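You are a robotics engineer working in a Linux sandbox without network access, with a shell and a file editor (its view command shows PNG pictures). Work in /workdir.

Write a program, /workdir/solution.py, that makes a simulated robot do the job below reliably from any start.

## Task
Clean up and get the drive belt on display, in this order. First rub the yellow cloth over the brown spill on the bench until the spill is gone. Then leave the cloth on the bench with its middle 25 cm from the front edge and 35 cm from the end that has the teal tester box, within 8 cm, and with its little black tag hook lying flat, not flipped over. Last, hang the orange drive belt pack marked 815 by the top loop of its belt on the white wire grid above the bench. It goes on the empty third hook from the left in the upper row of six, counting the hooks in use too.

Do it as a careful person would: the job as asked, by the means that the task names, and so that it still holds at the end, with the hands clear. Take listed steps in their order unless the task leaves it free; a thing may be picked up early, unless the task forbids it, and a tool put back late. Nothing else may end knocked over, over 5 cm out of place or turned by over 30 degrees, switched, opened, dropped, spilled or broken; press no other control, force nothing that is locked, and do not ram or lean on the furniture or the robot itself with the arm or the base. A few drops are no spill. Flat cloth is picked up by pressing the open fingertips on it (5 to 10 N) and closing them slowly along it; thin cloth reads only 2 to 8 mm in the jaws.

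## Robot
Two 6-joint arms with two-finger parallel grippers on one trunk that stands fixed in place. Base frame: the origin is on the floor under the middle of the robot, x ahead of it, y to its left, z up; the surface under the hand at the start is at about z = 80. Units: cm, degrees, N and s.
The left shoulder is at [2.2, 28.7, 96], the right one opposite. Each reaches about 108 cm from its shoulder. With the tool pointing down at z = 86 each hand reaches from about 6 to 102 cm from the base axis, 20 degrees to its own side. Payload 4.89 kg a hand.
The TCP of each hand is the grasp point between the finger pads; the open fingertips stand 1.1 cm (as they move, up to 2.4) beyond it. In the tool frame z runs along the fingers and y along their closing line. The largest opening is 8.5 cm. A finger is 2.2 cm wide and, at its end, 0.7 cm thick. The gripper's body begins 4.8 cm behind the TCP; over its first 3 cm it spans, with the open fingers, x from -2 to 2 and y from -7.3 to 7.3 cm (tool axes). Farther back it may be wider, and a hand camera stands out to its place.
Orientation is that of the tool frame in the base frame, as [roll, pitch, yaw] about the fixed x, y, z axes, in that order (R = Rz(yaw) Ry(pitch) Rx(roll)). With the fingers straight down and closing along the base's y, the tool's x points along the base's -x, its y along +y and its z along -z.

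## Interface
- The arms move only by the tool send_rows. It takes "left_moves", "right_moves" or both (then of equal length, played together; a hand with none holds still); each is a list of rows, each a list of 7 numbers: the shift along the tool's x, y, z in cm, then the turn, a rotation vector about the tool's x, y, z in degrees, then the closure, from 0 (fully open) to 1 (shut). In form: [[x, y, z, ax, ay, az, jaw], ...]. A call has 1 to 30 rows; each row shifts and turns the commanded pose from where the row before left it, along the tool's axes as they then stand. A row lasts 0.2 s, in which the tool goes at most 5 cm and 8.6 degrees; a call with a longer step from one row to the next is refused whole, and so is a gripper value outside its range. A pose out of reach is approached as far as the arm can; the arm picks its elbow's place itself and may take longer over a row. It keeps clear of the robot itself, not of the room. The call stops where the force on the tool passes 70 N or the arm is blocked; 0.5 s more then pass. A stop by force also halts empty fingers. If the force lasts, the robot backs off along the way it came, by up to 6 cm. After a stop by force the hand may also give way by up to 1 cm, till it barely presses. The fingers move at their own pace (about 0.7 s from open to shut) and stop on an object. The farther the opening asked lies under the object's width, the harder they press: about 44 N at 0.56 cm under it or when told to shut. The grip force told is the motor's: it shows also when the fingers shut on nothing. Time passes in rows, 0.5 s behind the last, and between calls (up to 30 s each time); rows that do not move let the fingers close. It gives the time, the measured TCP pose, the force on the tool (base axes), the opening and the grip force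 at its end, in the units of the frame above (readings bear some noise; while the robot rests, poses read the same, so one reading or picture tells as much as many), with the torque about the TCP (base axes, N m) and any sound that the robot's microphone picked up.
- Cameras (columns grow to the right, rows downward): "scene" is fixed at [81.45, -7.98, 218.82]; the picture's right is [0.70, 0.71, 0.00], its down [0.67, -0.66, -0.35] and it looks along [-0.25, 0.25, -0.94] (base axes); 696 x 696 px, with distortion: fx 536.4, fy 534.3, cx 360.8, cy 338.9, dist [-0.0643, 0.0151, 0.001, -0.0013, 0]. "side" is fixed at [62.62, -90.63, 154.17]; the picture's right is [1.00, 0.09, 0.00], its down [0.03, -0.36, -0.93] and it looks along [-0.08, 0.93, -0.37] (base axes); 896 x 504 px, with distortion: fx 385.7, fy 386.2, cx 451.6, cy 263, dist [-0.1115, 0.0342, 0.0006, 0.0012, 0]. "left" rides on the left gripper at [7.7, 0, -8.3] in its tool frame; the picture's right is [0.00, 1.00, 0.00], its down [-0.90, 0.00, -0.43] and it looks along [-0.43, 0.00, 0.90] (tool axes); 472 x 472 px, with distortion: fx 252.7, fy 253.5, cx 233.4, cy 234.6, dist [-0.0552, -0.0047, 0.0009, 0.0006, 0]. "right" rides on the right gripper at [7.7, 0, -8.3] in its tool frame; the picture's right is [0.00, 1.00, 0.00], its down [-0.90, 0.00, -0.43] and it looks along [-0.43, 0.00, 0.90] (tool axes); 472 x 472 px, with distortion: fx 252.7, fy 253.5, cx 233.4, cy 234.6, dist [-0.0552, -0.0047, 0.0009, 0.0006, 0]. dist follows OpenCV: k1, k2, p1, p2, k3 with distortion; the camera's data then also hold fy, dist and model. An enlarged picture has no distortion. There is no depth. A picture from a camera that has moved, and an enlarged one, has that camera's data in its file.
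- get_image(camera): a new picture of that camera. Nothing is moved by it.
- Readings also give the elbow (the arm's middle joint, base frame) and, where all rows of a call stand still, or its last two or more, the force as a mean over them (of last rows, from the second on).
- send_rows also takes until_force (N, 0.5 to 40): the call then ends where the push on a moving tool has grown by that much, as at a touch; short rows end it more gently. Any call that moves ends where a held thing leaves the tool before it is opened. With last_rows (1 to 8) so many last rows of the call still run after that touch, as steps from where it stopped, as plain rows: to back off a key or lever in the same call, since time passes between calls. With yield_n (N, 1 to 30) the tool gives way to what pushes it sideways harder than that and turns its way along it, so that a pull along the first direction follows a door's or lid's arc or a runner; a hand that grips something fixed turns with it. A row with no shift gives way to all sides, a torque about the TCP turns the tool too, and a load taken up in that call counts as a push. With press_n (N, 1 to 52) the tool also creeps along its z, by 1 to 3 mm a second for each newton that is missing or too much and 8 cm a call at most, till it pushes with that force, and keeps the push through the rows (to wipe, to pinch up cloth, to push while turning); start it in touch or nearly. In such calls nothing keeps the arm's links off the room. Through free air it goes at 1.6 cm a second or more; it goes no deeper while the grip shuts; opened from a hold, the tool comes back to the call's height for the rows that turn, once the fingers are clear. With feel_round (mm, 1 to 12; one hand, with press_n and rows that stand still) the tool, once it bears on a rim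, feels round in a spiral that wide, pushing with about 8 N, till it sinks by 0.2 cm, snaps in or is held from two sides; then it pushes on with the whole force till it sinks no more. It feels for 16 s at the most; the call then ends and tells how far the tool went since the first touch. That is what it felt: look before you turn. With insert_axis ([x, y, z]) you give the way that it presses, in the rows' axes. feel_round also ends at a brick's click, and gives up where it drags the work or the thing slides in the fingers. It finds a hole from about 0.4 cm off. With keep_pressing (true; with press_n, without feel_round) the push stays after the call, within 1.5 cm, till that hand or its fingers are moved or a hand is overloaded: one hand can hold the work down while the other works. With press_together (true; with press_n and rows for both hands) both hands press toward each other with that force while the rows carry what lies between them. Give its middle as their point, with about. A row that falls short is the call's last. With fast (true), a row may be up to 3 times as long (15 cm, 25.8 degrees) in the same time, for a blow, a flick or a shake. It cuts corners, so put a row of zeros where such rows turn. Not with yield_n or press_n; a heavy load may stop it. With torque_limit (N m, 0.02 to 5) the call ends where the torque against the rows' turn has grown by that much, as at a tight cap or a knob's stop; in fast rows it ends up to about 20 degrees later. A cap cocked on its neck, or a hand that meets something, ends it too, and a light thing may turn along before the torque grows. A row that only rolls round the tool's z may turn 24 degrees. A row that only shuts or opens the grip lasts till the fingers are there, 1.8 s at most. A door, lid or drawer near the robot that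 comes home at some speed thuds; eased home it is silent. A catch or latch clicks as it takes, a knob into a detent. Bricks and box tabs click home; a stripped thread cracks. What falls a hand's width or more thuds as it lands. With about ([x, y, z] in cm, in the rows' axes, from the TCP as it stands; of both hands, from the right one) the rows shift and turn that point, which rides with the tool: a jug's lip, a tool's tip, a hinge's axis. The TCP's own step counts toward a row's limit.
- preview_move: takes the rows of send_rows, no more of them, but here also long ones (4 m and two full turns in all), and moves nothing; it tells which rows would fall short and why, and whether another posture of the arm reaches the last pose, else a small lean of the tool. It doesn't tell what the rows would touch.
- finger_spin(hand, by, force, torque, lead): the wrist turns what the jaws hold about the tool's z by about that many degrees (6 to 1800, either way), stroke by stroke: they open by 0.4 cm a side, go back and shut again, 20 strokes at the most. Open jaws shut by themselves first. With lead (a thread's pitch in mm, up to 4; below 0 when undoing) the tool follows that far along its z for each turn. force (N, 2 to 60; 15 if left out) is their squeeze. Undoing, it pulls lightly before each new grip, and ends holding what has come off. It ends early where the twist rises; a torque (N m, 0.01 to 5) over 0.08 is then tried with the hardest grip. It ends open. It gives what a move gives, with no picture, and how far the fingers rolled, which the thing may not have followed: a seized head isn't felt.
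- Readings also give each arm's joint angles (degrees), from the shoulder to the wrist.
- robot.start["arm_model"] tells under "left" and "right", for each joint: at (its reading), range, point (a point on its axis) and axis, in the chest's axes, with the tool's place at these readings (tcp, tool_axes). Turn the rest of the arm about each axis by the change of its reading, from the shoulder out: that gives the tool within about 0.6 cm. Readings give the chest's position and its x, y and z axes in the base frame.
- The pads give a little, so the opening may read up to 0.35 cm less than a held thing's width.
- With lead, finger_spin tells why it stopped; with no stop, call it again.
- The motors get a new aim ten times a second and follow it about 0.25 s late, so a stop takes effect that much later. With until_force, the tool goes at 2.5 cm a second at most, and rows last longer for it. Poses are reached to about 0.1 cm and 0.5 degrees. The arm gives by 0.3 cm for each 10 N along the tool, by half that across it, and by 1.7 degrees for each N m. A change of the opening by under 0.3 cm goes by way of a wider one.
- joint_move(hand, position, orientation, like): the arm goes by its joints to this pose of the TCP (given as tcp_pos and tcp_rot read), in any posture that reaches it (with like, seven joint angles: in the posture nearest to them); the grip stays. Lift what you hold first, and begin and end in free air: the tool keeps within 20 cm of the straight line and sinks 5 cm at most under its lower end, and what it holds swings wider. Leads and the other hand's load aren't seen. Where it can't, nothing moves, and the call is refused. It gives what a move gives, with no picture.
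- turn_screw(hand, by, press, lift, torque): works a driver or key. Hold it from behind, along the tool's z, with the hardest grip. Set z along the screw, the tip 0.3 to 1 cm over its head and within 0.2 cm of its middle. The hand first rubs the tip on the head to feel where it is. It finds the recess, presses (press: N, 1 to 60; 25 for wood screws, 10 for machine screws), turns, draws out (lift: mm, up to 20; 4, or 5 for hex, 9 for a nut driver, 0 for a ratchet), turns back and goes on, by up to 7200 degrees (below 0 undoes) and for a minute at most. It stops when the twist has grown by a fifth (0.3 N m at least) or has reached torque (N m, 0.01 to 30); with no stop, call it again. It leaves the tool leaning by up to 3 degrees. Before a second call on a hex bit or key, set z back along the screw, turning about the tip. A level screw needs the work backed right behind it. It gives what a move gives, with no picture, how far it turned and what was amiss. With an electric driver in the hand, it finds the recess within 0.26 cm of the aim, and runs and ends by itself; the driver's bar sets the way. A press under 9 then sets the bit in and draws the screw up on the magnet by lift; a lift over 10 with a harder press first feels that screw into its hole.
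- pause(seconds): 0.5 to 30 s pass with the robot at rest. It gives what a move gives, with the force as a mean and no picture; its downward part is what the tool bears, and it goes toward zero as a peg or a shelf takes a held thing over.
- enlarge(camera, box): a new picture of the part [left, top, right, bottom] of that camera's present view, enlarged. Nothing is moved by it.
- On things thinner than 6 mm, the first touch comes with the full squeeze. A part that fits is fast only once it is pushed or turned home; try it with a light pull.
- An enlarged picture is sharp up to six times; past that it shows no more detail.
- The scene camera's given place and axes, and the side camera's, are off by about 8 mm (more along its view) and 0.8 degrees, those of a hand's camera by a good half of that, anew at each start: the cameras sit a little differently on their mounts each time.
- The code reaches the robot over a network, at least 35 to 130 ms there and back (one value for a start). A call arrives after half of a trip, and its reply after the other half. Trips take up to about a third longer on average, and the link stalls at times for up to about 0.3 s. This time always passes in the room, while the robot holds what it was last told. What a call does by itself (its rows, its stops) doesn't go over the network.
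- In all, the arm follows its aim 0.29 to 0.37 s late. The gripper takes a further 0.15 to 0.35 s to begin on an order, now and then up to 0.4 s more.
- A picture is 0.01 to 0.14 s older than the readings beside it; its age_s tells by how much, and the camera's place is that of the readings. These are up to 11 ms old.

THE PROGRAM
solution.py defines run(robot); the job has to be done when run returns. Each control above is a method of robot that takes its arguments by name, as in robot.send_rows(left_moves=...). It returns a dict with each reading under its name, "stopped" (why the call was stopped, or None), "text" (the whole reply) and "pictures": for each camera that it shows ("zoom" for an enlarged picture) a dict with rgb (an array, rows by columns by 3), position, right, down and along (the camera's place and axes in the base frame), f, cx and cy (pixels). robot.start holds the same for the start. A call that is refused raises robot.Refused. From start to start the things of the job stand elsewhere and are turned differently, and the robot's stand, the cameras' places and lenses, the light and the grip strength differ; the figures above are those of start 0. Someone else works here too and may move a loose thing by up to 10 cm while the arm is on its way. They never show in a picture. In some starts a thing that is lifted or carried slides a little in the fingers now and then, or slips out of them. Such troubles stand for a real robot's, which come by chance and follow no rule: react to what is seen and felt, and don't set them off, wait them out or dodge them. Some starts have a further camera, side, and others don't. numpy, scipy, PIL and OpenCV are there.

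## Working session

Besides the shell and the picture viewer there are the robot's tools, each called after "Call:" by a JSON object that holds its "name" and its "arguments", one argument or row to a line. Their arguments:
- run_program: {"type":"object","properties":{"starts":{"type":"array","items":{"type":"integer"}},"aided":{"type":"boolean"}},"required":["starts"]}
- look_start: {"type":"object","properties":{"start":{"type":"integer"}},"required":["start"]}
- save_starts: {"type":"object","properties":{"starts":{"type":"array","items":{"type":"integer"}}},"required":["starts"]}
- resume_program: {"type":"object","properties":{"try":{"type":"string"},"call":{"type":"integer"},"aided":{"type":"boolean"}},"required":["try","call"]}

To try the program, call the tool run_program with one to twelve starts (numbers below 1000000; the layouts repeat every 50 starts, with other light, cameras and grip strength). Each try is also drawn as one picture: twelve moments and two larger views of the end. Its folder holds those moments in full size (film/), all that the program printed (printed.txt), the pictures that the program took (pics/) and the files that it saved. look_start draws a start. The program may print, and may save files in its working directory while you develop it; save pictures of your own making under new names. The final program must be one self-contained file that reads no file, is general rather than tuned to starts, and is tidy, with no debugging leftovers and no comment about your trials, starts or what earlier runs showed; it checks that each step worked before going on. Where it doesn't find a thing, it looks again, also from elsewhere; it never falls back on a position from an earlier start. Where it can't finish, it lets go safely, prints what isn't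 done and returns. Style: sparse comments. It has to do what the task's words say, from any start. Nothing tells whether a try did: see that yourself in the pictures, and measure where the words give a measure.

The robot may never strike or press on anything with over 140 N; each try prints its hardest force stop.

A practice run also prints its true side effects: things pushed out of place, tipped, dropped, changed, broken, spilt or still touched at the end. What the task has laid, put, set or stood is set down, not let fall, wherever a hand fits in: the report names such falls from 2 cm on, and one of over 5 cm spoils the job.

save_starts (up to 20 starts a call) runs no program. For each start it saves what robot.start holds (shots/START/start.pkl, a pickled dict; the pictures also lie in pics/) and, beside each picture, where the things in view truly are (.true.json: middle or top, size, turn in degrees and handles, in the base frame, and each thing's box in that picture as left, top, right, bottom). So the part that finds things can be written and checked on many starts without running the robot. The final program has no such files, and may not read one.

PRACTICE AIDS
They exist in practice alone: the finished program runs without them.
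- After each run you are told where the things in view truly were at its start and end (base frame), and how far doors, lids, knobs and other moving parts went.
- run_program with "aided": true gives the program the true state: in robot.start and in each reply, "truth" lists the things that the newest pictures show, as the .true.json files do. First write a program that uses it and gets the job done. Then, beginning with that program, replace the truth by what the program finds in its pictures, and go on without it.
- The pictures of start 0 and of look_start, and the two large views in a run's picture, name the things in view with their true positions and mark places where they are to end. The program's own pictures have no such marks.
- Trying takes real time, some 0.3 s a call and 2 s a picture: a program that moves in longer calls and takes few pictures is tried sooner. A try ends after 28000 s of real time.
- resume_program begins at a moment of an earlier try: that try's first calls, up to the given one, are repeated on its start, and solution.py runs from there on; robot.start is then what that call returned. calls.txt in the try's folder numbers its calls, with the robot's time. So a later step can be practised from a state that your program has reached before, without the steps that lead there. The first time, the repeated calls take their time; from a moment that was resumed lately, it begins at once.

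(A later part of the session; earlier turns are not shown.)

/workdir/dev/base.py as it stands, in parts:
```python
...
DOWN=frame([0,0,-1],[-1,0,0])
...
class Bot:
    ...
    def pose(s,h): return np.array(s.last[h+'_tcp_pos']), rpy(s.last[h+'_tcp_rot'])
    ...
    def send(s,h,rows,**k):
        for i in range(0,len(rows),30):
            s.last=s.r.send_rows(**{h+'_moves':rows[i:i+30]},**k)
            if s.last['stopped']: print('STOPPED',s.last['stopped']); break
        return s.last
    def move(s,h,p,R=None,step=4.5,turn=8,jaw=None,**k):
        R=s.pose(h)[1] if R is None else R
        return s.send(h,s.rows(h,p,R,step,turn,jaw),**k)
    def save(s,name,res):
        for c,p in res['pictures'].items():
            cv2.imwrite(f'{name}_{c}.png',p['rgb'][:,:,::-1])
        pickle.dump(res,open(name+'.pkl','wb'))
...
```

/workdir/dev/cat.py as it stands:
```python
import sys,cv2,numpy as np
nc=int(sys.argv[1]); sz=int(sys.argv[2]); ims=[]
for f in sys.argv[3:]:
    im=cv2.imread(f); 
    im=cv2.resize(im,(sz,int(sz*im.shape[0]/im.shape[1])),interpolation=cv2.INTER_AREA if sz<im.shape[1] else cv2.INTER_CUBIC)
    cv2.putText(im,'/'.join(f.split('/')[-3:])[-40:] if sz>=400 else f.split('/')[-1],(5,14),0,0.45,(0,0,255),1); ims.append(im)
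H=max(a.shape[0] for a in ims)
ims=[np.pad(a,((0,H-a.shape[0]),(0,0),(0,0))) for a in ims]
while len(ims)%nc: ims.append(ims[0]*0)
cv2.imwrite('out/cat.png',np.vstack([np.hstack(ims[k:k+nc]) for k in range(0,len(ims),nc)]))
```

View /workdir/out/cat.png

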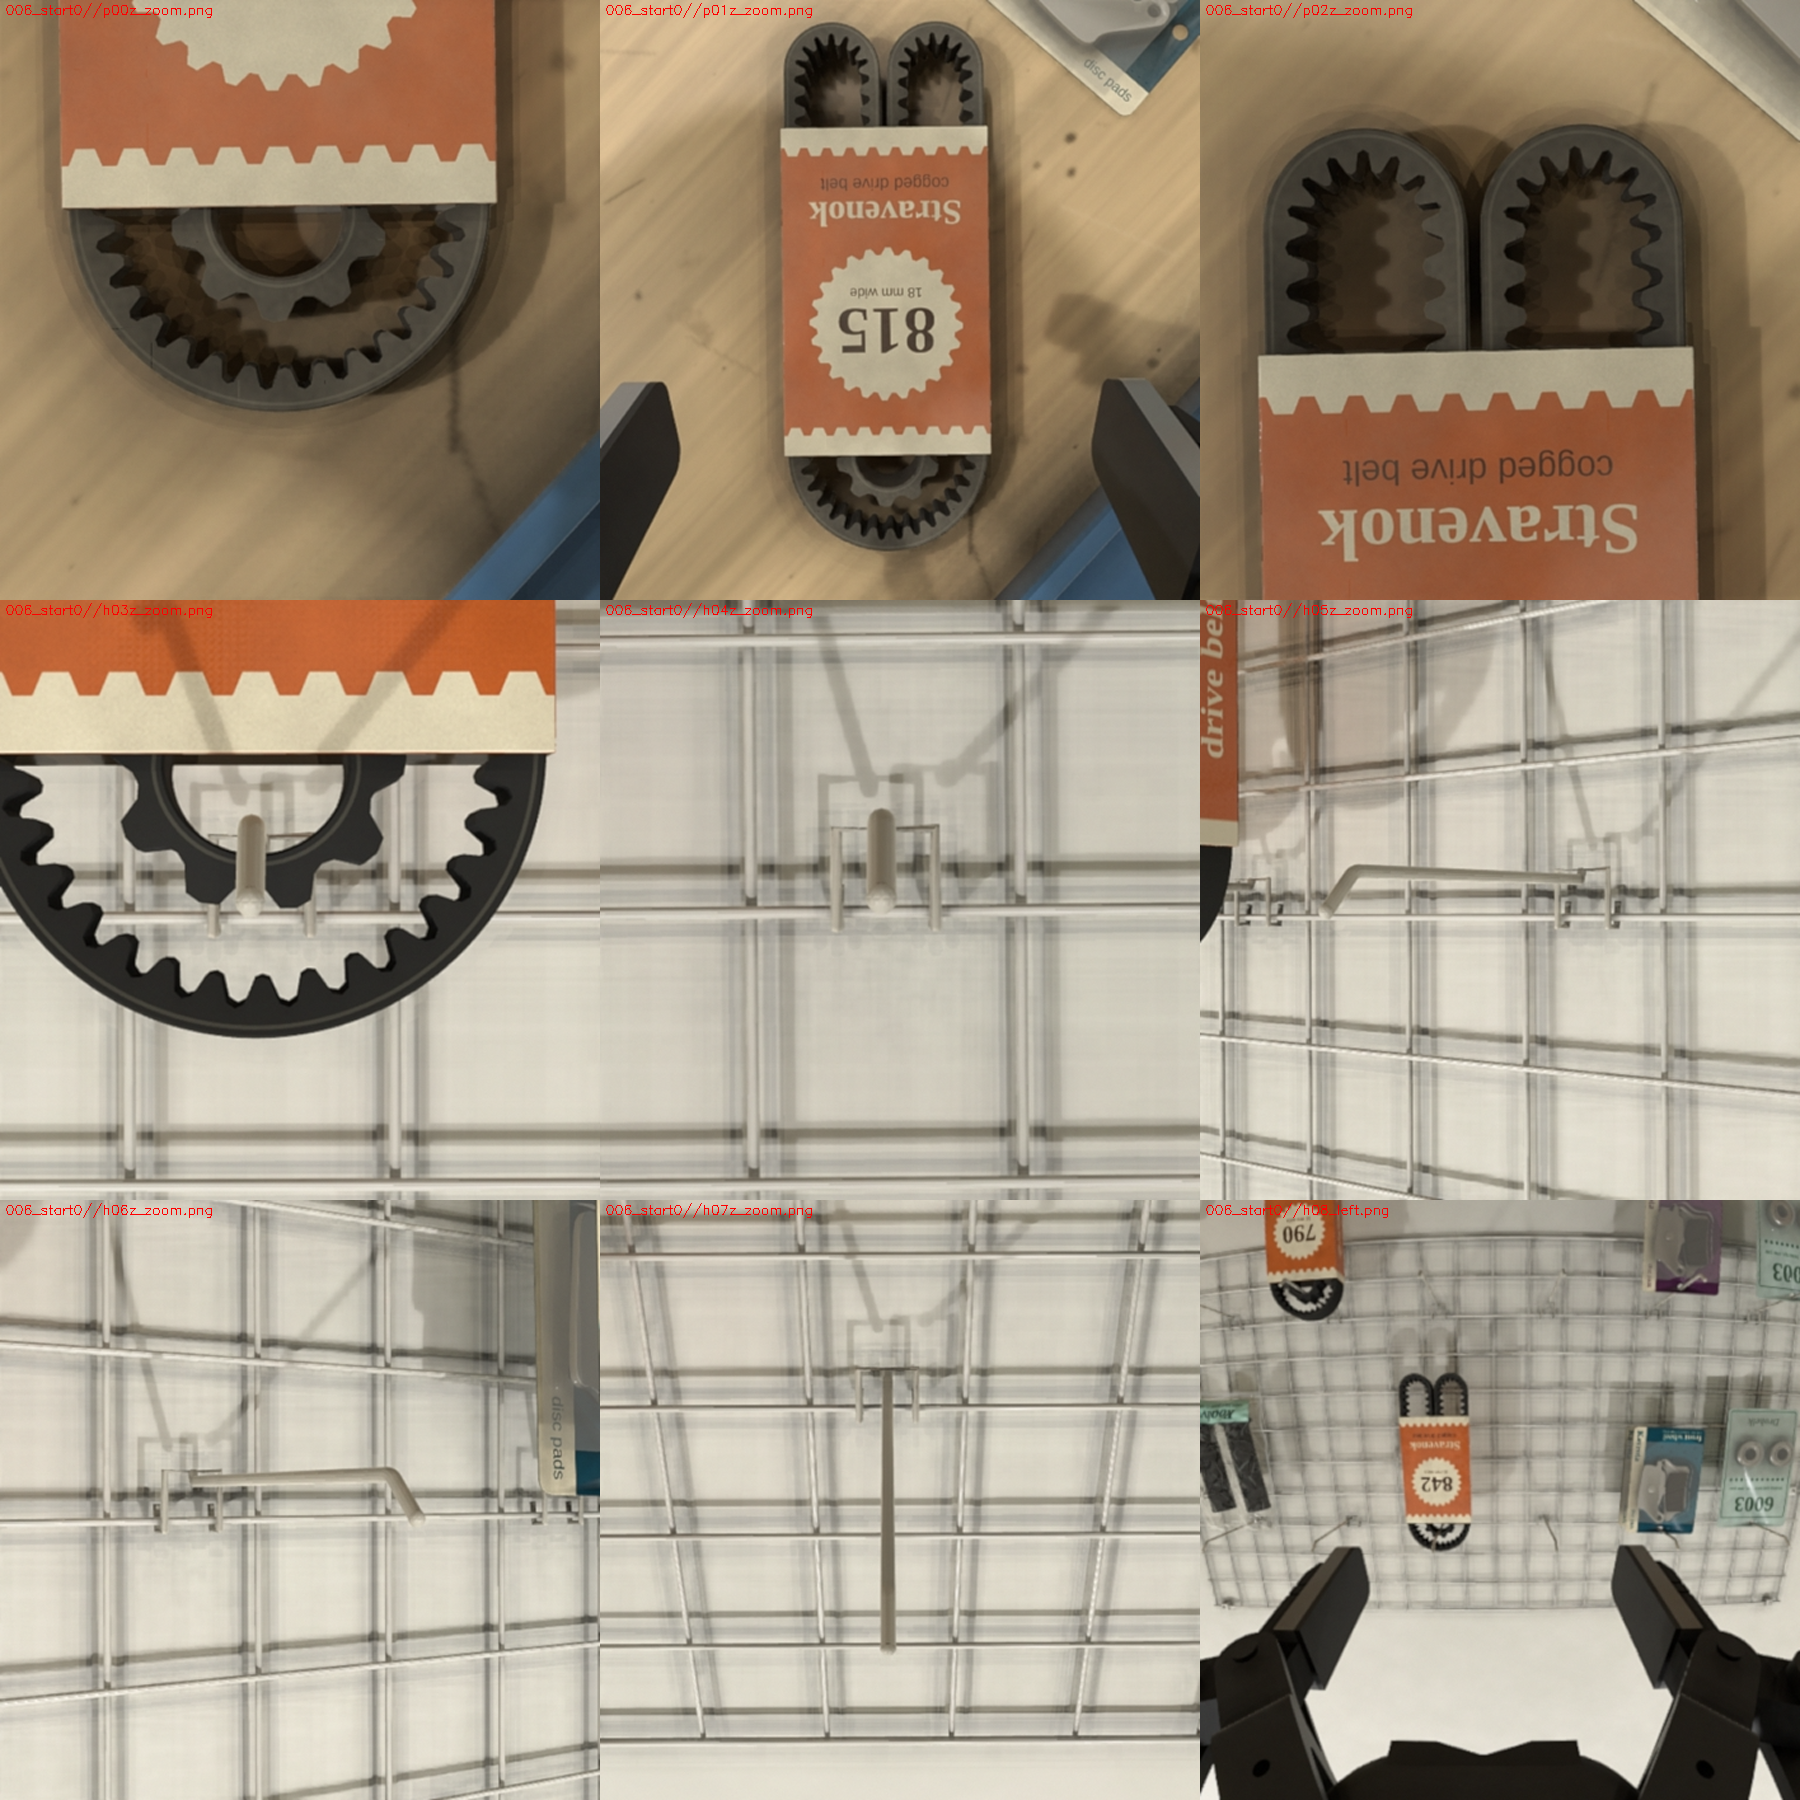

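```bash
cd /workdir; cat >> dev/base.py <<'E'
def project(pic,P):
    P=np.asarray(P,float); d=P-pic['position']
    z=d@pic['along']; z=np.where(z>1e-3,z,np.nan); x=d@pic['right']/z; y=d@pic['down']/z
    if 'dist' in pic:
        k1,k2,p1,p2,k3=pic['dist']; r2=x*x+y*y; r2=np.where(r2<2.4,r2,np.nan); g=1+r2*(k1+r2*(k2+r2*k3))
        x,y=x*g+2*p1*x*y+p2*(r2+2*x*x),y*g+p1*(r2+2*y*y)+2*p2*x*y
    return np.stack([pic['f']*x+pic['cx'],pic.get('fy',pic['f'])*y+pic['cy']],-1)
def ortho(pic,x0,x1,y0,y1,z,s):
    X,Y=np.meshgrid(np.arange(x1,x0,-1/s),np.arange(y1,y0,-1/s),indexing='ij')
    uv=np.nan_to_num(project(pic,np.stack([X,Y,X*0+z],-1)),nan=-9).astype(np.float32)
    return cv2.remap(pic['rgb'],uv[...,0],uv[...,1],cv2.INTER_LINEAR)
def gridded(im,x1,y1,s,step=10):
    im=np.ascontiguousarray(im[:,:,::-1])
    for x in range(-100,200,step):
        r=int((x1-x)*s); cv2.line(im,(0,r),(im.shape[1],r),(255,255,0),1); cv2.putText(im,str(x),(0,r-2),0,.4,(0,0,255))
    for y in range(-100,200,step):
        c=int((y1-y)*s); cv2.line(im,(c,0),(c,im.shape[0]),(255,255,0),1); cv2.putText(im,str(y),(c+2,10),0,.4,(0,0,255))
    return im
E
python3 - <<'E'
import sys; sys.path.insert(0,'dev')
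from base import *
s=pickle.load(open('shots/0/start.pkl','rb'))
a=gridded(ortho(s['pictures']['scene'],20,110,-70,100,80,7),110,100,7)
b=gridded(ortho(s['pictures']['right'],20,110,-70,100,80,7),110,100,7)
cv2.imwrite('out/o.png',np.vstack([a,b]))
E
cat dev/base.py > solution.py; cat >> solution.py <<'E'
def brief(r,h,t=''):
    print(t,r['time'],r[h+'_tcp_pos'],r[h+'_tcp_rot'],'F',r[h+'_ft_force'],'M',r[h+'_moment'],'gap',r[h+'_finger_gap'],r[h+'_finger_force'],r['stopped'],[l for l in r['text'].split('\n') if not l.startswith(('left_','right_','chest','time')) and 'allow a turn' not in l])
def run(robot):
    b=Bot(robot); t0=time.time(); h='right'
    k=[0]
    def snap():
        r=robot.get_image(camera='scene'); b.save(f's{k[0]:02d}',r); b.save(f'r{k[0]:02d}',robot.get_image(camera='right'));k[0]+=1
        print([t for t in r['truth'] if 'cloth' in t['name']],time.time()-t0)
    g=np.array([62,-16,0.])
    b.move(h,g+[0,0,85],DOWN)
    brief(b.move(h,g+[0,0,80],DOWN,step=0.5,until_force=5),h,'touch')
    brief(b.send(h,[[0,0,0,0,0,0,0]]*4,press_n=7),h,'press')
    brief(b.send(h,[[0,0,0,0,0,0,j] for j in np.linspace(0.08,1,13)]+[[0,0,0,0,0,0,1]]*3,press_n=7),h,'pinch'); b.jaw[h]=1
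    snap()
    p,_=b.pose(h); z=p[2]
    brief(b.move(h,[p[0],p[1],z+1],DOWN),h,'lift')
    brief(b.move(h,[46,-7,z+1],DOWN,step=2),h,'drag')
    snap()
    brief(b.send(h,[[0,0,0,0,0,0,1]]*6,press_n=12),h,'press')
    for i in range(1):
        rows=[]
        for sx,n in ((1,2),(-1,4),(1,4),(-1,4),(1,2)):
            rows+=[[2*sx,0,0,0,0,0,1]]*n
        brief(b.send(h,rows,press_n=12),h,'rub')
    snap()
    p,_=b.pose(h)
    b.move(h,p+[0,0,1],DOWN)
    brief(b.move(h,[43,-33,z+1],DOWN,step=2),h,'drag')
    snap()
    b.move(h,[43,-33,z+1],DOWN,jaw=0); b.send(h,[[0,0,0,0,0,0,0]]*4)
    b.move(h,[45,-20,110],DOWN)
    snap()
E
```

```text
(no output)
```

View /workdir/out/o.png

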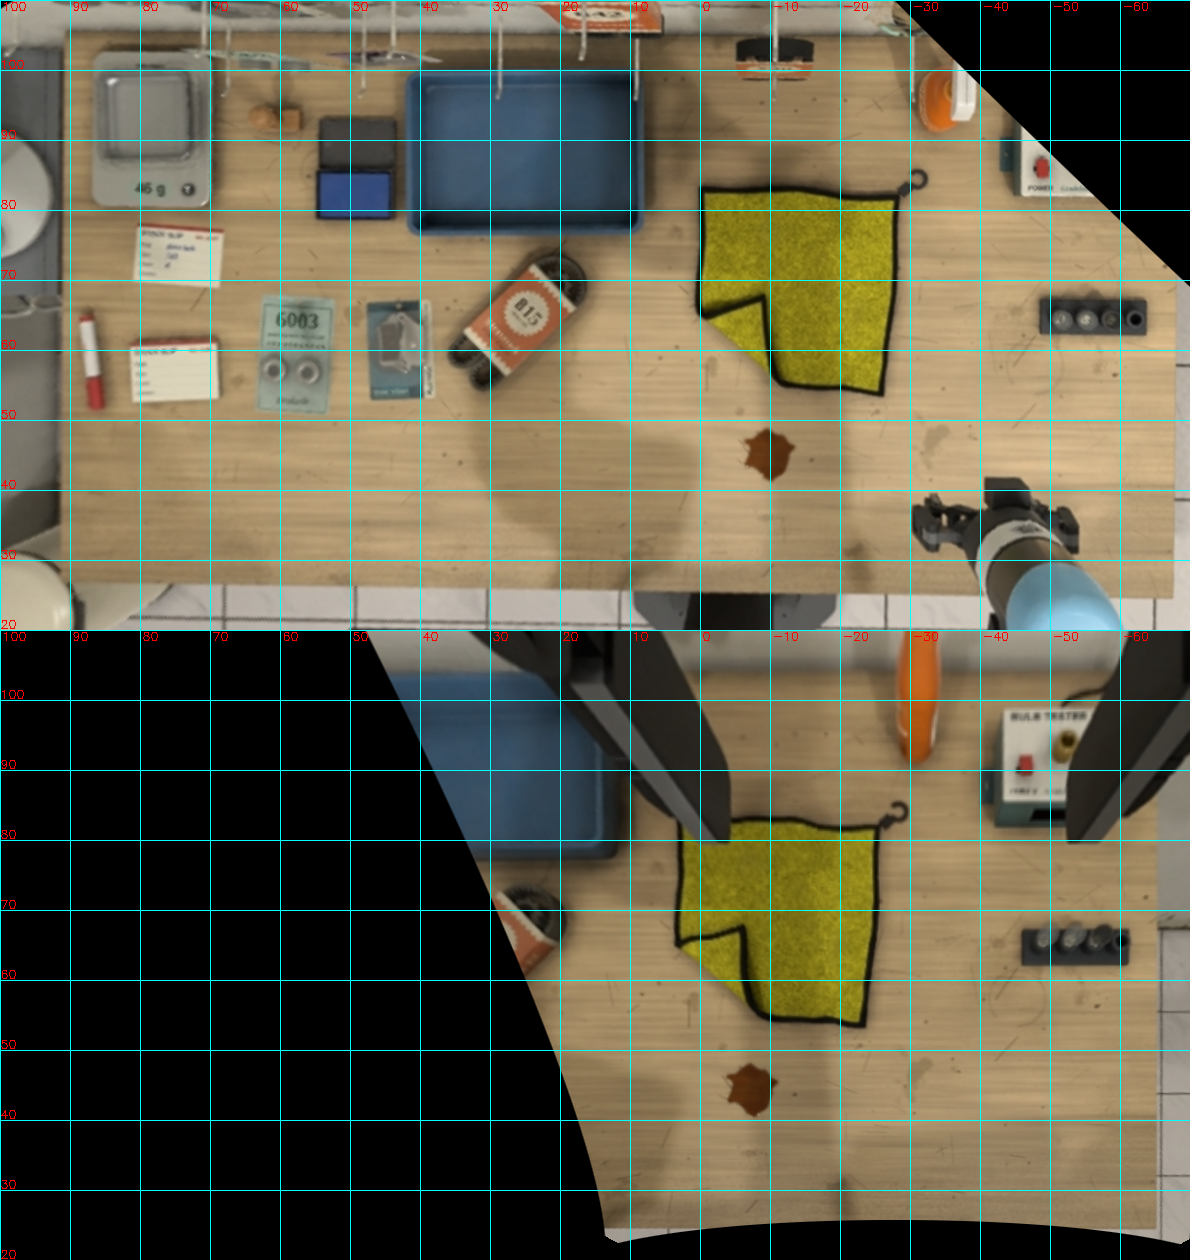

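```bash
cd /workdir; sed -i 's/\[46,-7,z+1\]/[44.3,-7,z+1]/; s/\[43,-33,z+1\]/[42,-31,z+1]/g' solution.py
```

```text
(no output)
```

Call:
{"name": "run_program", "arguments": {
  "starts": [0],
  "aided": true
}}

```text
start 0: the program ran to its end; ended at 35 s after 23 calls; force stops 0; side effects: none; picture: runs/007_start0/film.png
truly, at the start (base frame, cm): microfibre cloth middle [69.0, -11.0, 80.5]; bench top top [65.0, 15.0, 80.0], turned -180.0 degrees; 815 drive belt pack middle [63.9, 28.1, 81.1], turned -136.0 degrees; third upper bench hook top [98.0, 22.5, 143.0], turned -90.0 degrees
truly, at the end (base frame, cm): microfibre cloth middle [46.4, -23.5, 81.1]; bench top top [65.0, 15.0, 80.0], turned -180.0 degrees; 815 drive belt pack middle [63.9, 28.1, 81.1], turned -136.0 degrees; third upper bench hook top [98.0, 22.5, 143.0], turned -90.0 degrees; cloth hook middle [62.5, -22.1, 80.2], turned -23.0 degrees; indicator bulb middle [65.0, -47.6, 83.2], turned -180.0 degrees; sundries drawer middle [44.3, -33.1, 67.9], slid to 0.0 (shut 0.0, open 33.0)
truly, parts that move: sundries drawer slides from 0 (shut) to 330 (open) mm: 0 at the start, 0 to 0 on the way, 0 at the end; tester power switch turns from -12 (shut) to 12 (open) degrees: -12 at the start, -12 to -12 on the way, -12 at the end; plugs drawer slides from 0 (shut) to 330 (open) mm: 0 at the start, 0 to 0 on the way, 0 at the end; degreaser spray bottle trigger turns from 0 (shut) to 20 (open) degrees: -0 at the start, -0 to -0 on the way, -0 at the end; test button slides from 0 (shut) to 4 (open) mm: -0 at the start, -0 to -0 on the way, -0 at the end
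manded pose now lies on the row's line, as far along as the tool got"]
press 6.8 [61.98, -15.89, 81.41] [180.0, 0.1, -180.0] F [-2.2, 0.5, 6.7] M [0.01, 0.01, -0.03] gap 8.56 1.2 None []
pinch 13.8 [61.98, -15.91, 82.73] [-179.9, 0.1, 179.8] F [-0.5, -0.3, 7.6] M [0.01, 0.01, -0.01] gap 0.45 43.9 None []
[{'name': 'microfibre cloth', 'centre': [68.4, -12.0, 80.8], 'corners': [[80.8, -26.0, 80.4], [80.5, 2.6, 80.4], [63.1, -0.3, 81.4], [54.1, -21.1, 81.0]], 'top_z': 83.6}, {'name': 'cloth hook', 'centre': [82.9, -27.3, 80.2], 'size': [3.0, 4.6, 0.4], 'yaw': -121.0, 'tilt': 0, 'foot_top_z': [80.0, 80.4]}] 43.403594732284546
lift 15.1 [61.89, -15.95, 83.39] [-179.9, 0.0, -179.7] F [-1.0, -0.7, 0.5] M [0.01, -0.03, 0.02] gap 0.45 43.4 None []
drag 17.8 [44.33, -6.92, 83.76] [179.6, -0.1, 179.8] F [0.5, -0.3, 0.3] M [-0.01, 0.0, 0.02] gap 0.45 43.9 None []
[{'name': 'microfibre cloth', 'centre': [52.6, -6.9, 81.2], 'corners': [[61.4, -19.4, 80.4], [69.6, -2.3, 80.4], [52.3, 4.8, 81.5], [37.2, -13.0, 80.8]], 'top_z': 84.6}, {'name': 'cloth hook', 'centre': [63.8, -20.2, 80.2], 'size': [3.0, 4.6, 0.4], 'yaw': -108.0, 'tilt': 0, 'foot_top_z': [80.0, 80.4]}] 65.76506304740906
press 20.1 [44.43, -6.91, 82.82] [179.5, 0.2, 179.8] F [0.4, -0.4, 9.9] M [0.0, -0.04, -0.01] gap 0.45 43.9 None []
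rub 24.0 [44.57, -6.88, 82.73] [179.5, 0.4, 179.8] F [2.3, 0.5, 9.9] M [0.0, -0.1, 0.02] gap 0.45 43.9 None []
[{'name': 'microfibre cloth', 'centre': [50.9, -6.5, 81.2], 'corners': [[58.7, -18.9, 80.4], [66.5, -1.8, 80.4], [50.0, 6.1, 81.4], [38.1, -13.7, 81.1]], 'top_z': 85.0}, {'name': 'cloth hook', 'centre': [61.1, -19.3, 80.2], 'size': [3.0, 4.6, 0.4], 'yaw': -101.0, 'tilt': 0, 'foot_top_z': [80.0, 80.4]}] 103.55805206298828
drag 28.6 [42.0, -31.03, 83.69] [179.9, -0.2, 179.8] F [0.3, 0.4, 0.4] M [0.01, 0.03, 0.01] gap 0.45 44.1 None []
[{'name': 'microfibre cloth', 'centre': [46.4, -23.7, 81.2], 'corners': [[35.5, -36.4, 80.9], [61.5, -24.4, 80.4], [53.0, -7.4, 80.4], [37.4, -15.8, 80.9]], 'top_z': 84.6}, {'name': 'cloth hook', 'centre': [62.5, -22.1, 80.2], 'size': [3.0, 4.6, 0.4], 'yaw': -23.0, 'tilt': 0, 'foot_top_z': [80.0, 80.4]}] 122.15633130073547
[{'name': 'microfibre cloth', 'centre': [46.4, -23.5, 81.1], 'corners': [[35.5, -36.4, 81.0], [61.5, -24.4, 80.4], [53.0, -7.4, 80.4], [37.4, -15.8, 80.9]], 'top_z': 84.6}, {'name': 'cloth hook', 'centre': [62.5, -22.1, 80.2], 'size': [3.0, 4.6, 0.4], 'yaw': -23.0, 'tilt': 0, 'foot_top_z': [80.0, 80.4]}] 131.22479057312012
```

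```bash
cd /workdir; d=$(ls -d runs/*/ | tail -1); python3 dev/cat.py 4 480 $d/s0*_scene.png $d/r0*_right.png
```

```text
(no output)
```

View /workdir/out/cat.png

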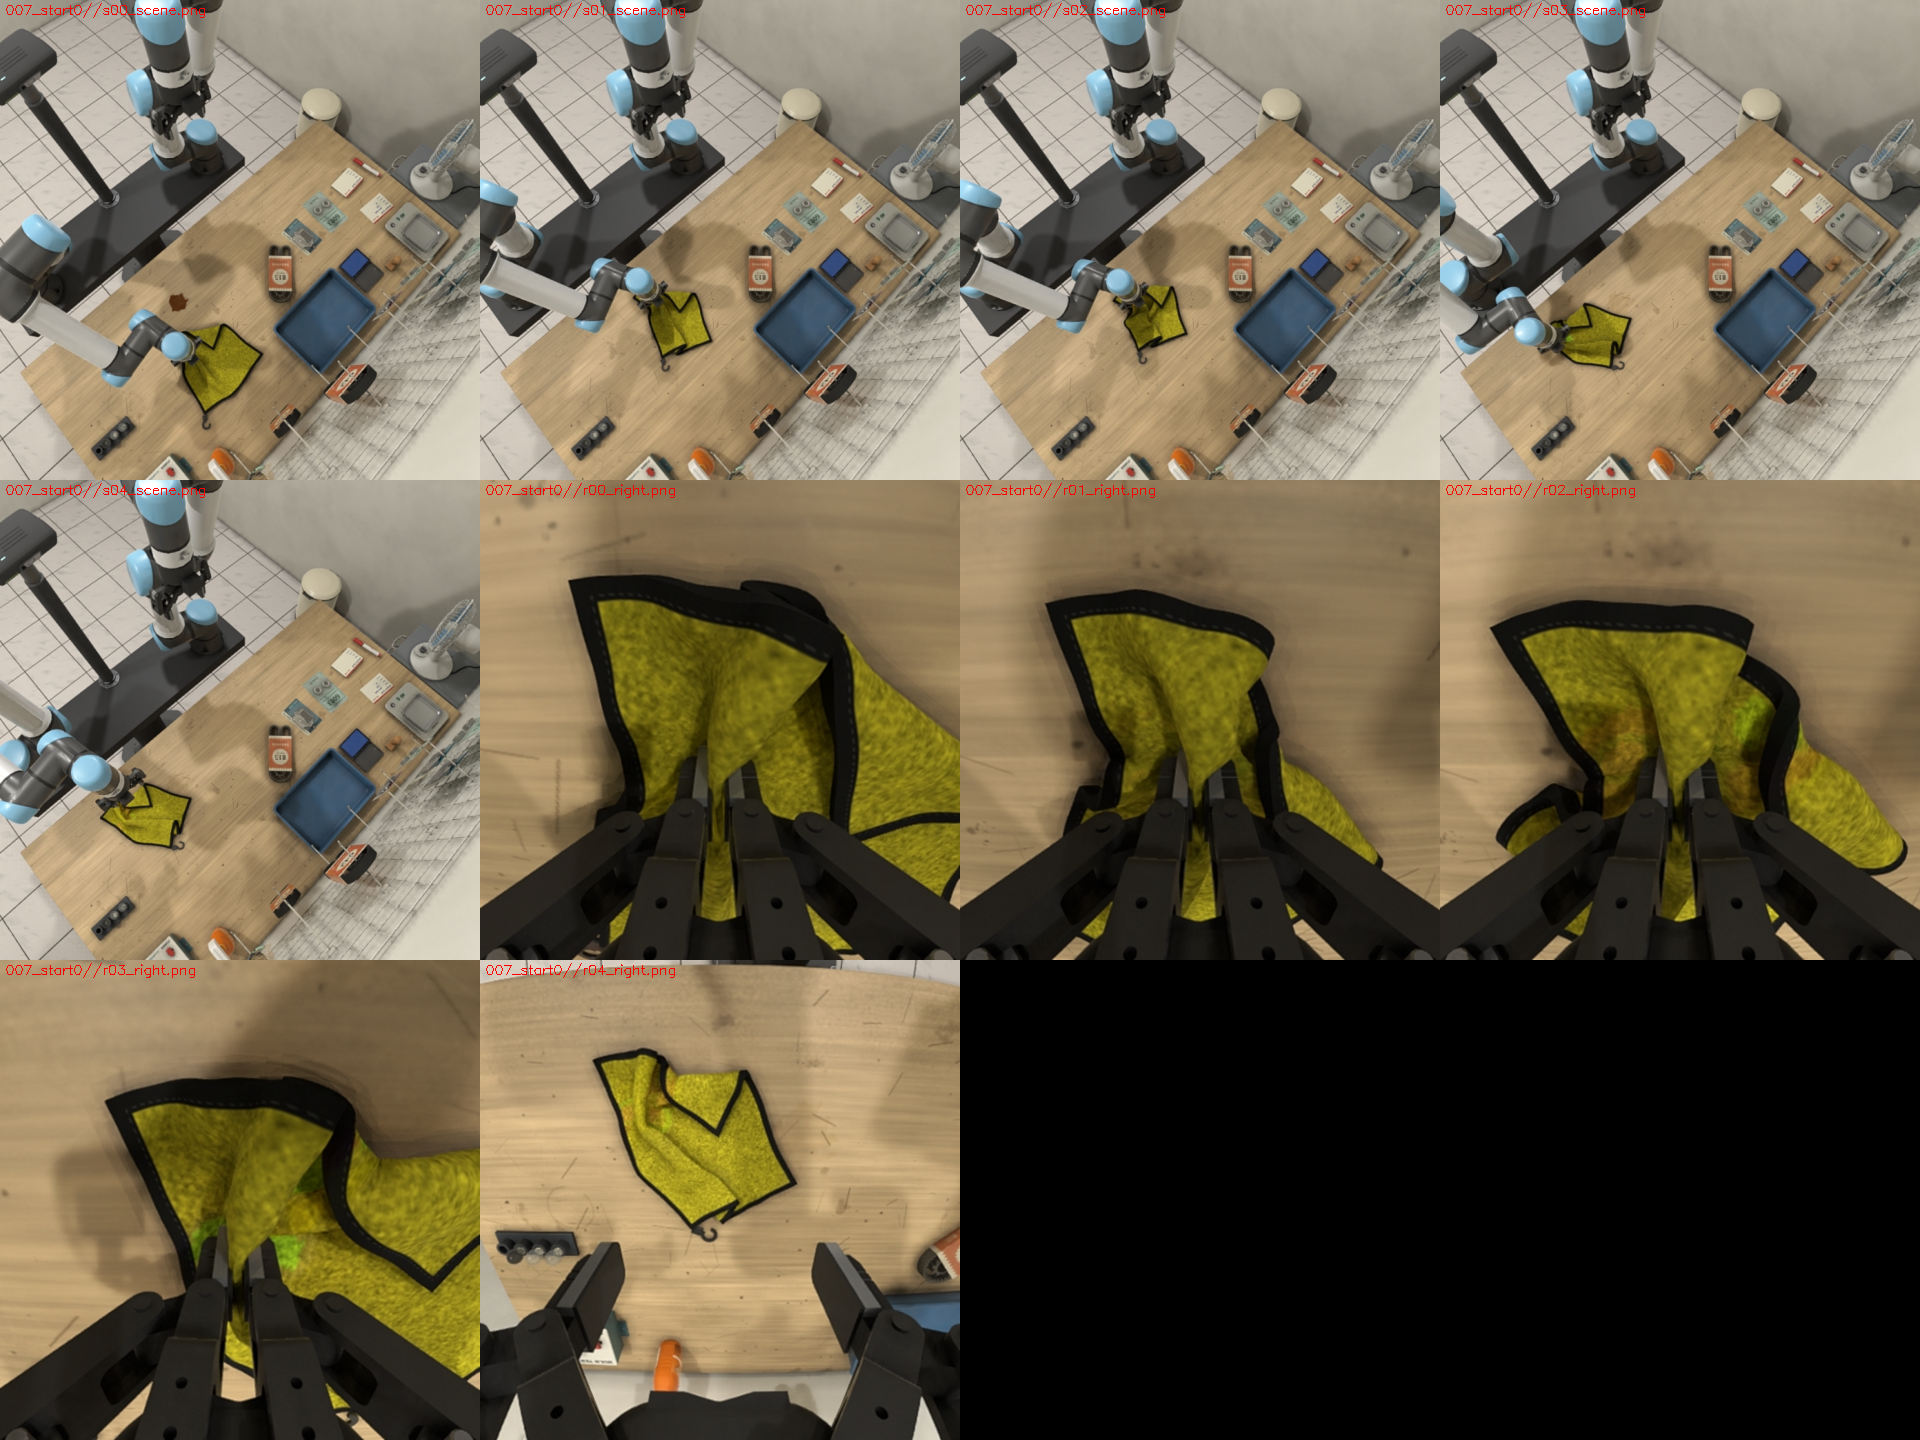

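```bash
cd /workdir; python3 - <<'E'
import sys; sys.path.insert(0,'dev')
from base import *
s=pickle.load(open('shots/0/start.pkl','rb'))
r=pickle.load(open('runs/007_start0/r04.pkl','rb'))
a=ortho(s['pictures']['right'],30,70,-40,10,80,16)
b=ortho(r['pictures']['right'],30,70,-40,10,80,16)
cv2.imwrite('out/o.png',np.hstack([a,b])[:,:,::-1])
E
head -5 runs/007_start0/printed.txt
```

```text
STOPPED stopped in row 10 (right hand): the force on the tool changed by as much as was asked; the commanded pose now lies on the row's line, as far along as the tool got
touch 5.3 [61.97, -15.88, 81.45] [180.0, 0.0, -180.0] F [-0.5, -0.2, 3.2] M [0.01, -0.02, 0.01] gap 8.54 0.3 stopped in row 10 (right hand): the force on the tool changed by as much as was asked; the commanded pose now lies on the row's line, as far along as the tool got ["stopped in row 10 (right hand): the force on the tool changed by as much as was asked; the commanded pose now lies on the row's line, as far along as the tool got"]
press 6.8 [61.98, -15.89, 81.41] [180.0, 0.1, -180.0] F [-2.2, 0.5, 6.7] M [0.01, 0.01, -0.03] gap 8.56 1.2 None []
pinch 13.8 [61.98, -15.91, 82.73] [-179.9, 0.1, 179.8] F [-0.5, -0.3, 7.6] M [0.01, 0.01, -0.01] gap 0.45 43.9 None []
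[{'name': 'microfibre cloth', 'centre': [68.4, -12.0, 80.8], 'corners': [[80.8, -26.0, 80.4], [80.5, 2.6, 80.4], [63.1, -0.3, 81.4], [54.1, -21.1, 81.0]], 'top_z': 83.6}, {'name': 'cloth hook', 'centre': [82.9, -27.3, 80.2], 'size': [3.0, 4.6, 0.4], 'yaw': -121.0, 'tilt': 0, 'foot_top_z': [80.0, 80.4]}] 43.403594732284546
```

View /workdir/out/o.png

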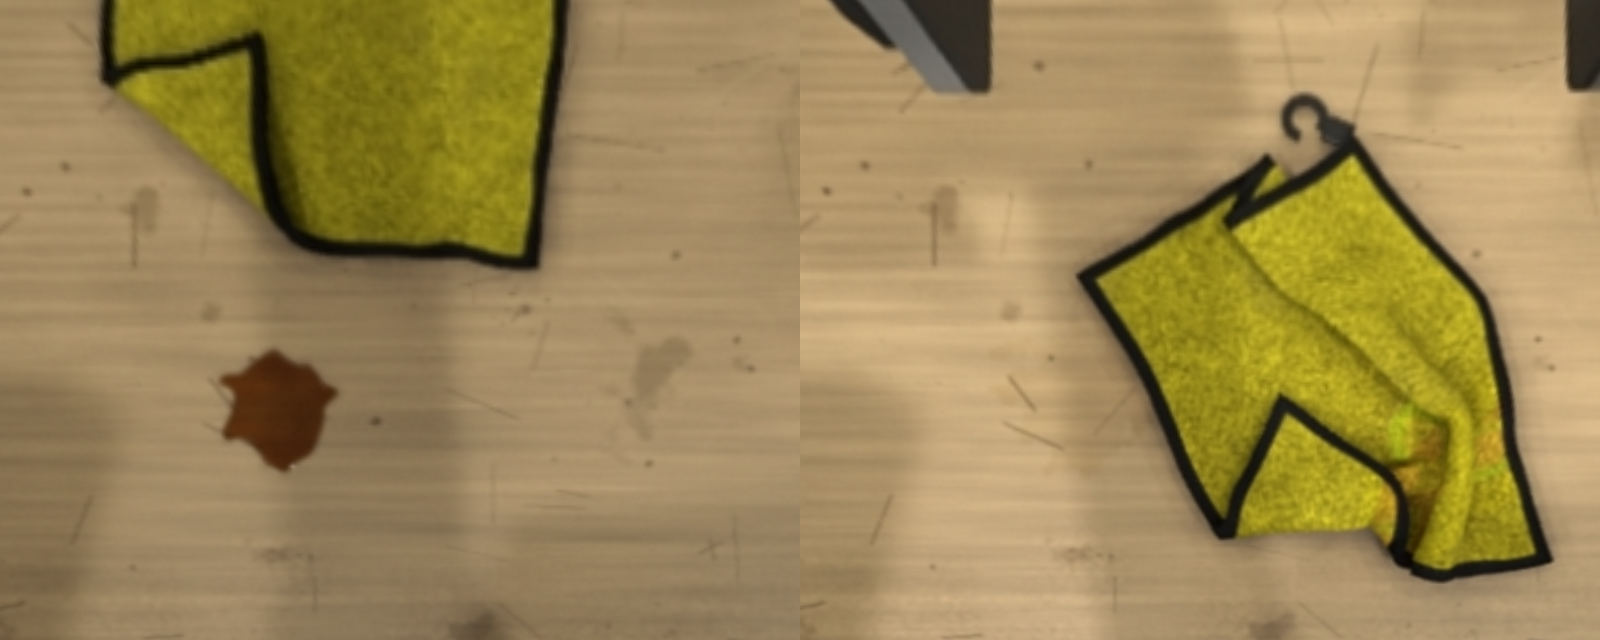

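View /workdir/runs/007_start0/film.png

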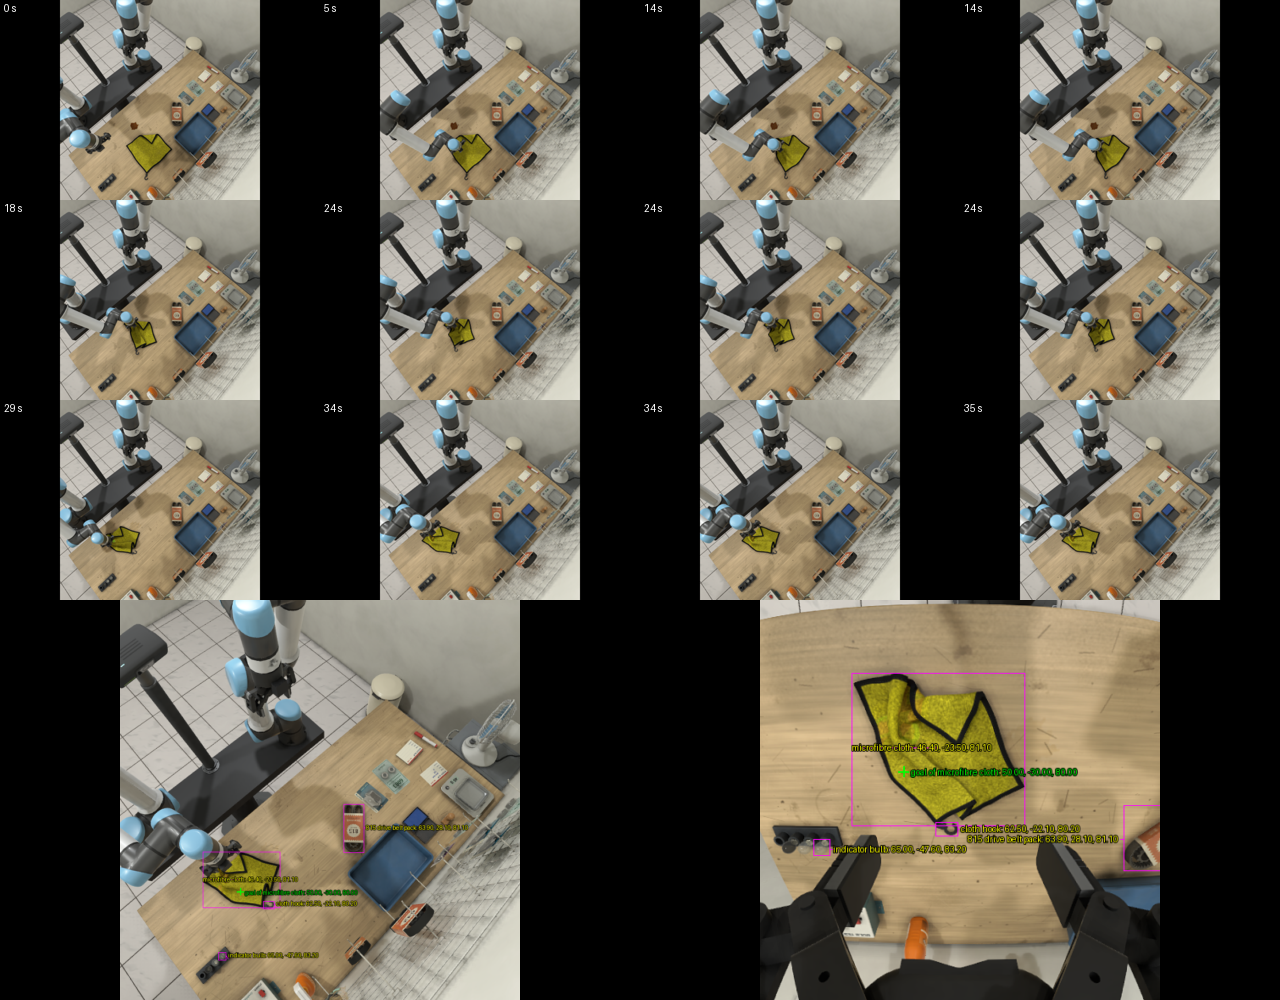

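```bash
cd /workdir; cat >> dev/base.py <<'E'
def brief(r,h,t=''):
    print(t,r['time'],r[h+'_tcp_pos'],r[h+'_tcp_rot'],'F',r[h+'_ft_force'],'M',r[h+'_moment'],'gap',r[h+'_finger_gap'],r[h+'_finger_force'],(r['stopped'] or '')[:90],[l[:200] for l in r['text'].split('\n') if not l.startswith(('left_','right_','chest','time','stopped')) and 'allow a turn' not in l] or '')
E
cat dev/base.py > solution.py; cat >> solution.py <<'E'
def run(robot):
    b=Bot(robot); t0=time.time(); h='right'
    k=[0]
    def snap():
        r=robot.get_image(camera='scene'); b.save(f's{k[0]:02d}',r); b.save(f'r{k[0]:02d}',robot.get_image(camera='right'));k[0]+=1
        print([(t['centre'],t.get('yaw'),t.get('tilt')) for t in r['truth'] if 'cloth' in t['name']],time.time()-t0)
    g=np.array([59,-16,0.])
    b.move(h,g+[0,0,84],DOWN)
    brief(b.move(h,g+[0,0,80],DOWN,step=0.5,until_force=5),h,'touch')
    brief(b.send(h,[[0,0,0,0,0,0,0]]*4,press_n=8),h,'press')
    p,_=b.pose(h); z=p[2]
    brief(b.move(h,[44.3,-7,z],DOWN,step=1.5,press_n=8),h,'drag')
    snap()
    rows=[]
    for sx,n in ((1,2),(-1,4),(1,4),(-1,4),(1,2)):
        rows+=[[2*sx,0,0,0,0,0,0]]*n
    brief(b.send(h,rows,press_n=12),h,'rub')
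    snap()
    p,_=b.pose(h)
    brief(b.move(h,[40,-33,p[2]],DOWN,step=1.5,press_n=8),h,'drag')
    snap()
    b.move(h,[40,-33,90],DOWN)
    b.move(h,[45,-20,110],DOWN)
    snap()
E
```

```text
(no output)
```

Call:
{"name": "run_program", "arguments": {
  "starts": [0],
  "aided": true
}}

```text
start 0: the program ran to its end; ended at 23 s after 16 calls; force stops 0; side effects: none; picture: runs/008_start0/film.png
truly, at the start (base frame, cm): microfibre cloth middle [69.0, -11.0, 80.5]; bench top top [65.0, 15.0, 80.0], turned -180.0 degrees; 815 drive belt pack middle [63.9, 28.1, 81.1], turned -136.0 degrees; third upper bench hook top [98.0, 22.5, 143.0], turned -90.0 degrees
truly, at the end (base frame, cm): microfibre cloth middle [47.5, -24.8, 80.5]; bench top top [65.0, 15.0, 80.0], turned -180.0 degrees; 815 drive belt pack middle [63.9, 28.1, 81.1], turned -136.0 degrees; third upper bench hook top [98.0, 22.5, 143.0], turned -90.0 degrees; cloth hook middle [64.3, -32.3, 80.2], turned -15.0 degrees; indicator bulb middle [65.0, -47.6, 83.2], turned -180.0 degrees; sundries drawer middle [44.3, -33.1, 67.9], slid to 0.0 (shut 0.0, open 33.0)
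truly, parts that move: sundries drawer slides from 0 (shut) to 330 (open) mm: 0 at the start, 0 to 0 on the way, 0 at the end; plugs drawer slides from 0 (shut) to 330 (open) mm: 0 at the start, 0 to 0 on the way, 0 at the end; tester power switch turns from -12 (shut) to 12 (open) degrees: -12 at the start, -12 to -12 on the way, -12 at the end; degreaser spray bottle trigger turns from 0 (shut) to 20 (open) degrees: -0 at the start, -0 to -0 on the way, -0 at the end
STOPPED stopped in row 8 (right hand): the force on the tool changed by as much as was asked; the commanded pose now lies on the row's line, as far along as the tool got
touch 4.9 [58.97, -15.97, 81.45] [180.0, 0.0, -180.0] F [-0.4, 0.1, 3.2] M [0.01, -0.01, 0.02] gap 8.54 0.3 stopped in row 8 (right hand): the force on the tool changed by as much as was asked; the  
press 6.5 [58.98, -15.94, 81.4] [180.0, 0.1, -180.0] F [-2.5, -0.3, 7.4] M [0.0, 0.03, -0.02] gap 8.56 1.5  
drag 9.6 [44.49, -7.07, 81.35] [-179.7, 0.3, 180.0] F [2.6, -2.0, 8.2] M [-0.17, 0.02, -0.01] gap 8.61 3.0  
[([54.9, -4.2, 80.5], None, None), ([68.0, -21.1, 80.2], -108.0, 0)] 25.64613103866577
rub 13.9 [44.48, -6.96, 80.71] [179.8, 0.3, 179.9] F [3.6, 0.6, 9.7] M [0.0, -0.03, 0.0] gap 8.81 0.2  
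[([52.6, -3.5, 80.7], None, None), ([65.7, -20.0, 80.2], -113.0, 0)] 42.89057397842407
drag 18.6 [39.95, -33.03, 81.29] [179.3, -0.2, -180.0] F [1.3, 4.0, 9.6] M [0.32, -0.03, 0.0] gap 8.68 4.5  
[([47.5, -24.9, 80.5], None, None), ([64.3, -32.3, 80.2], -15.0, 0)] 60.17654037475586
STOPPED stopped in row 2 (right hand): the held thing left the tool; the commanded pose is now the measured one
[([47.5, -24.8, 80.5], None, None), ([64.3, -32.3, 80.2], -15.0, 0)] 67.70358633995056
```

```bash
cd /workdir; d=$(ls -d runs/*/ | tail -1); python3 dev/cat.py 4 480 $d/s0*_scene.png $d/r0*_right.png
```

```text
(no output)
```

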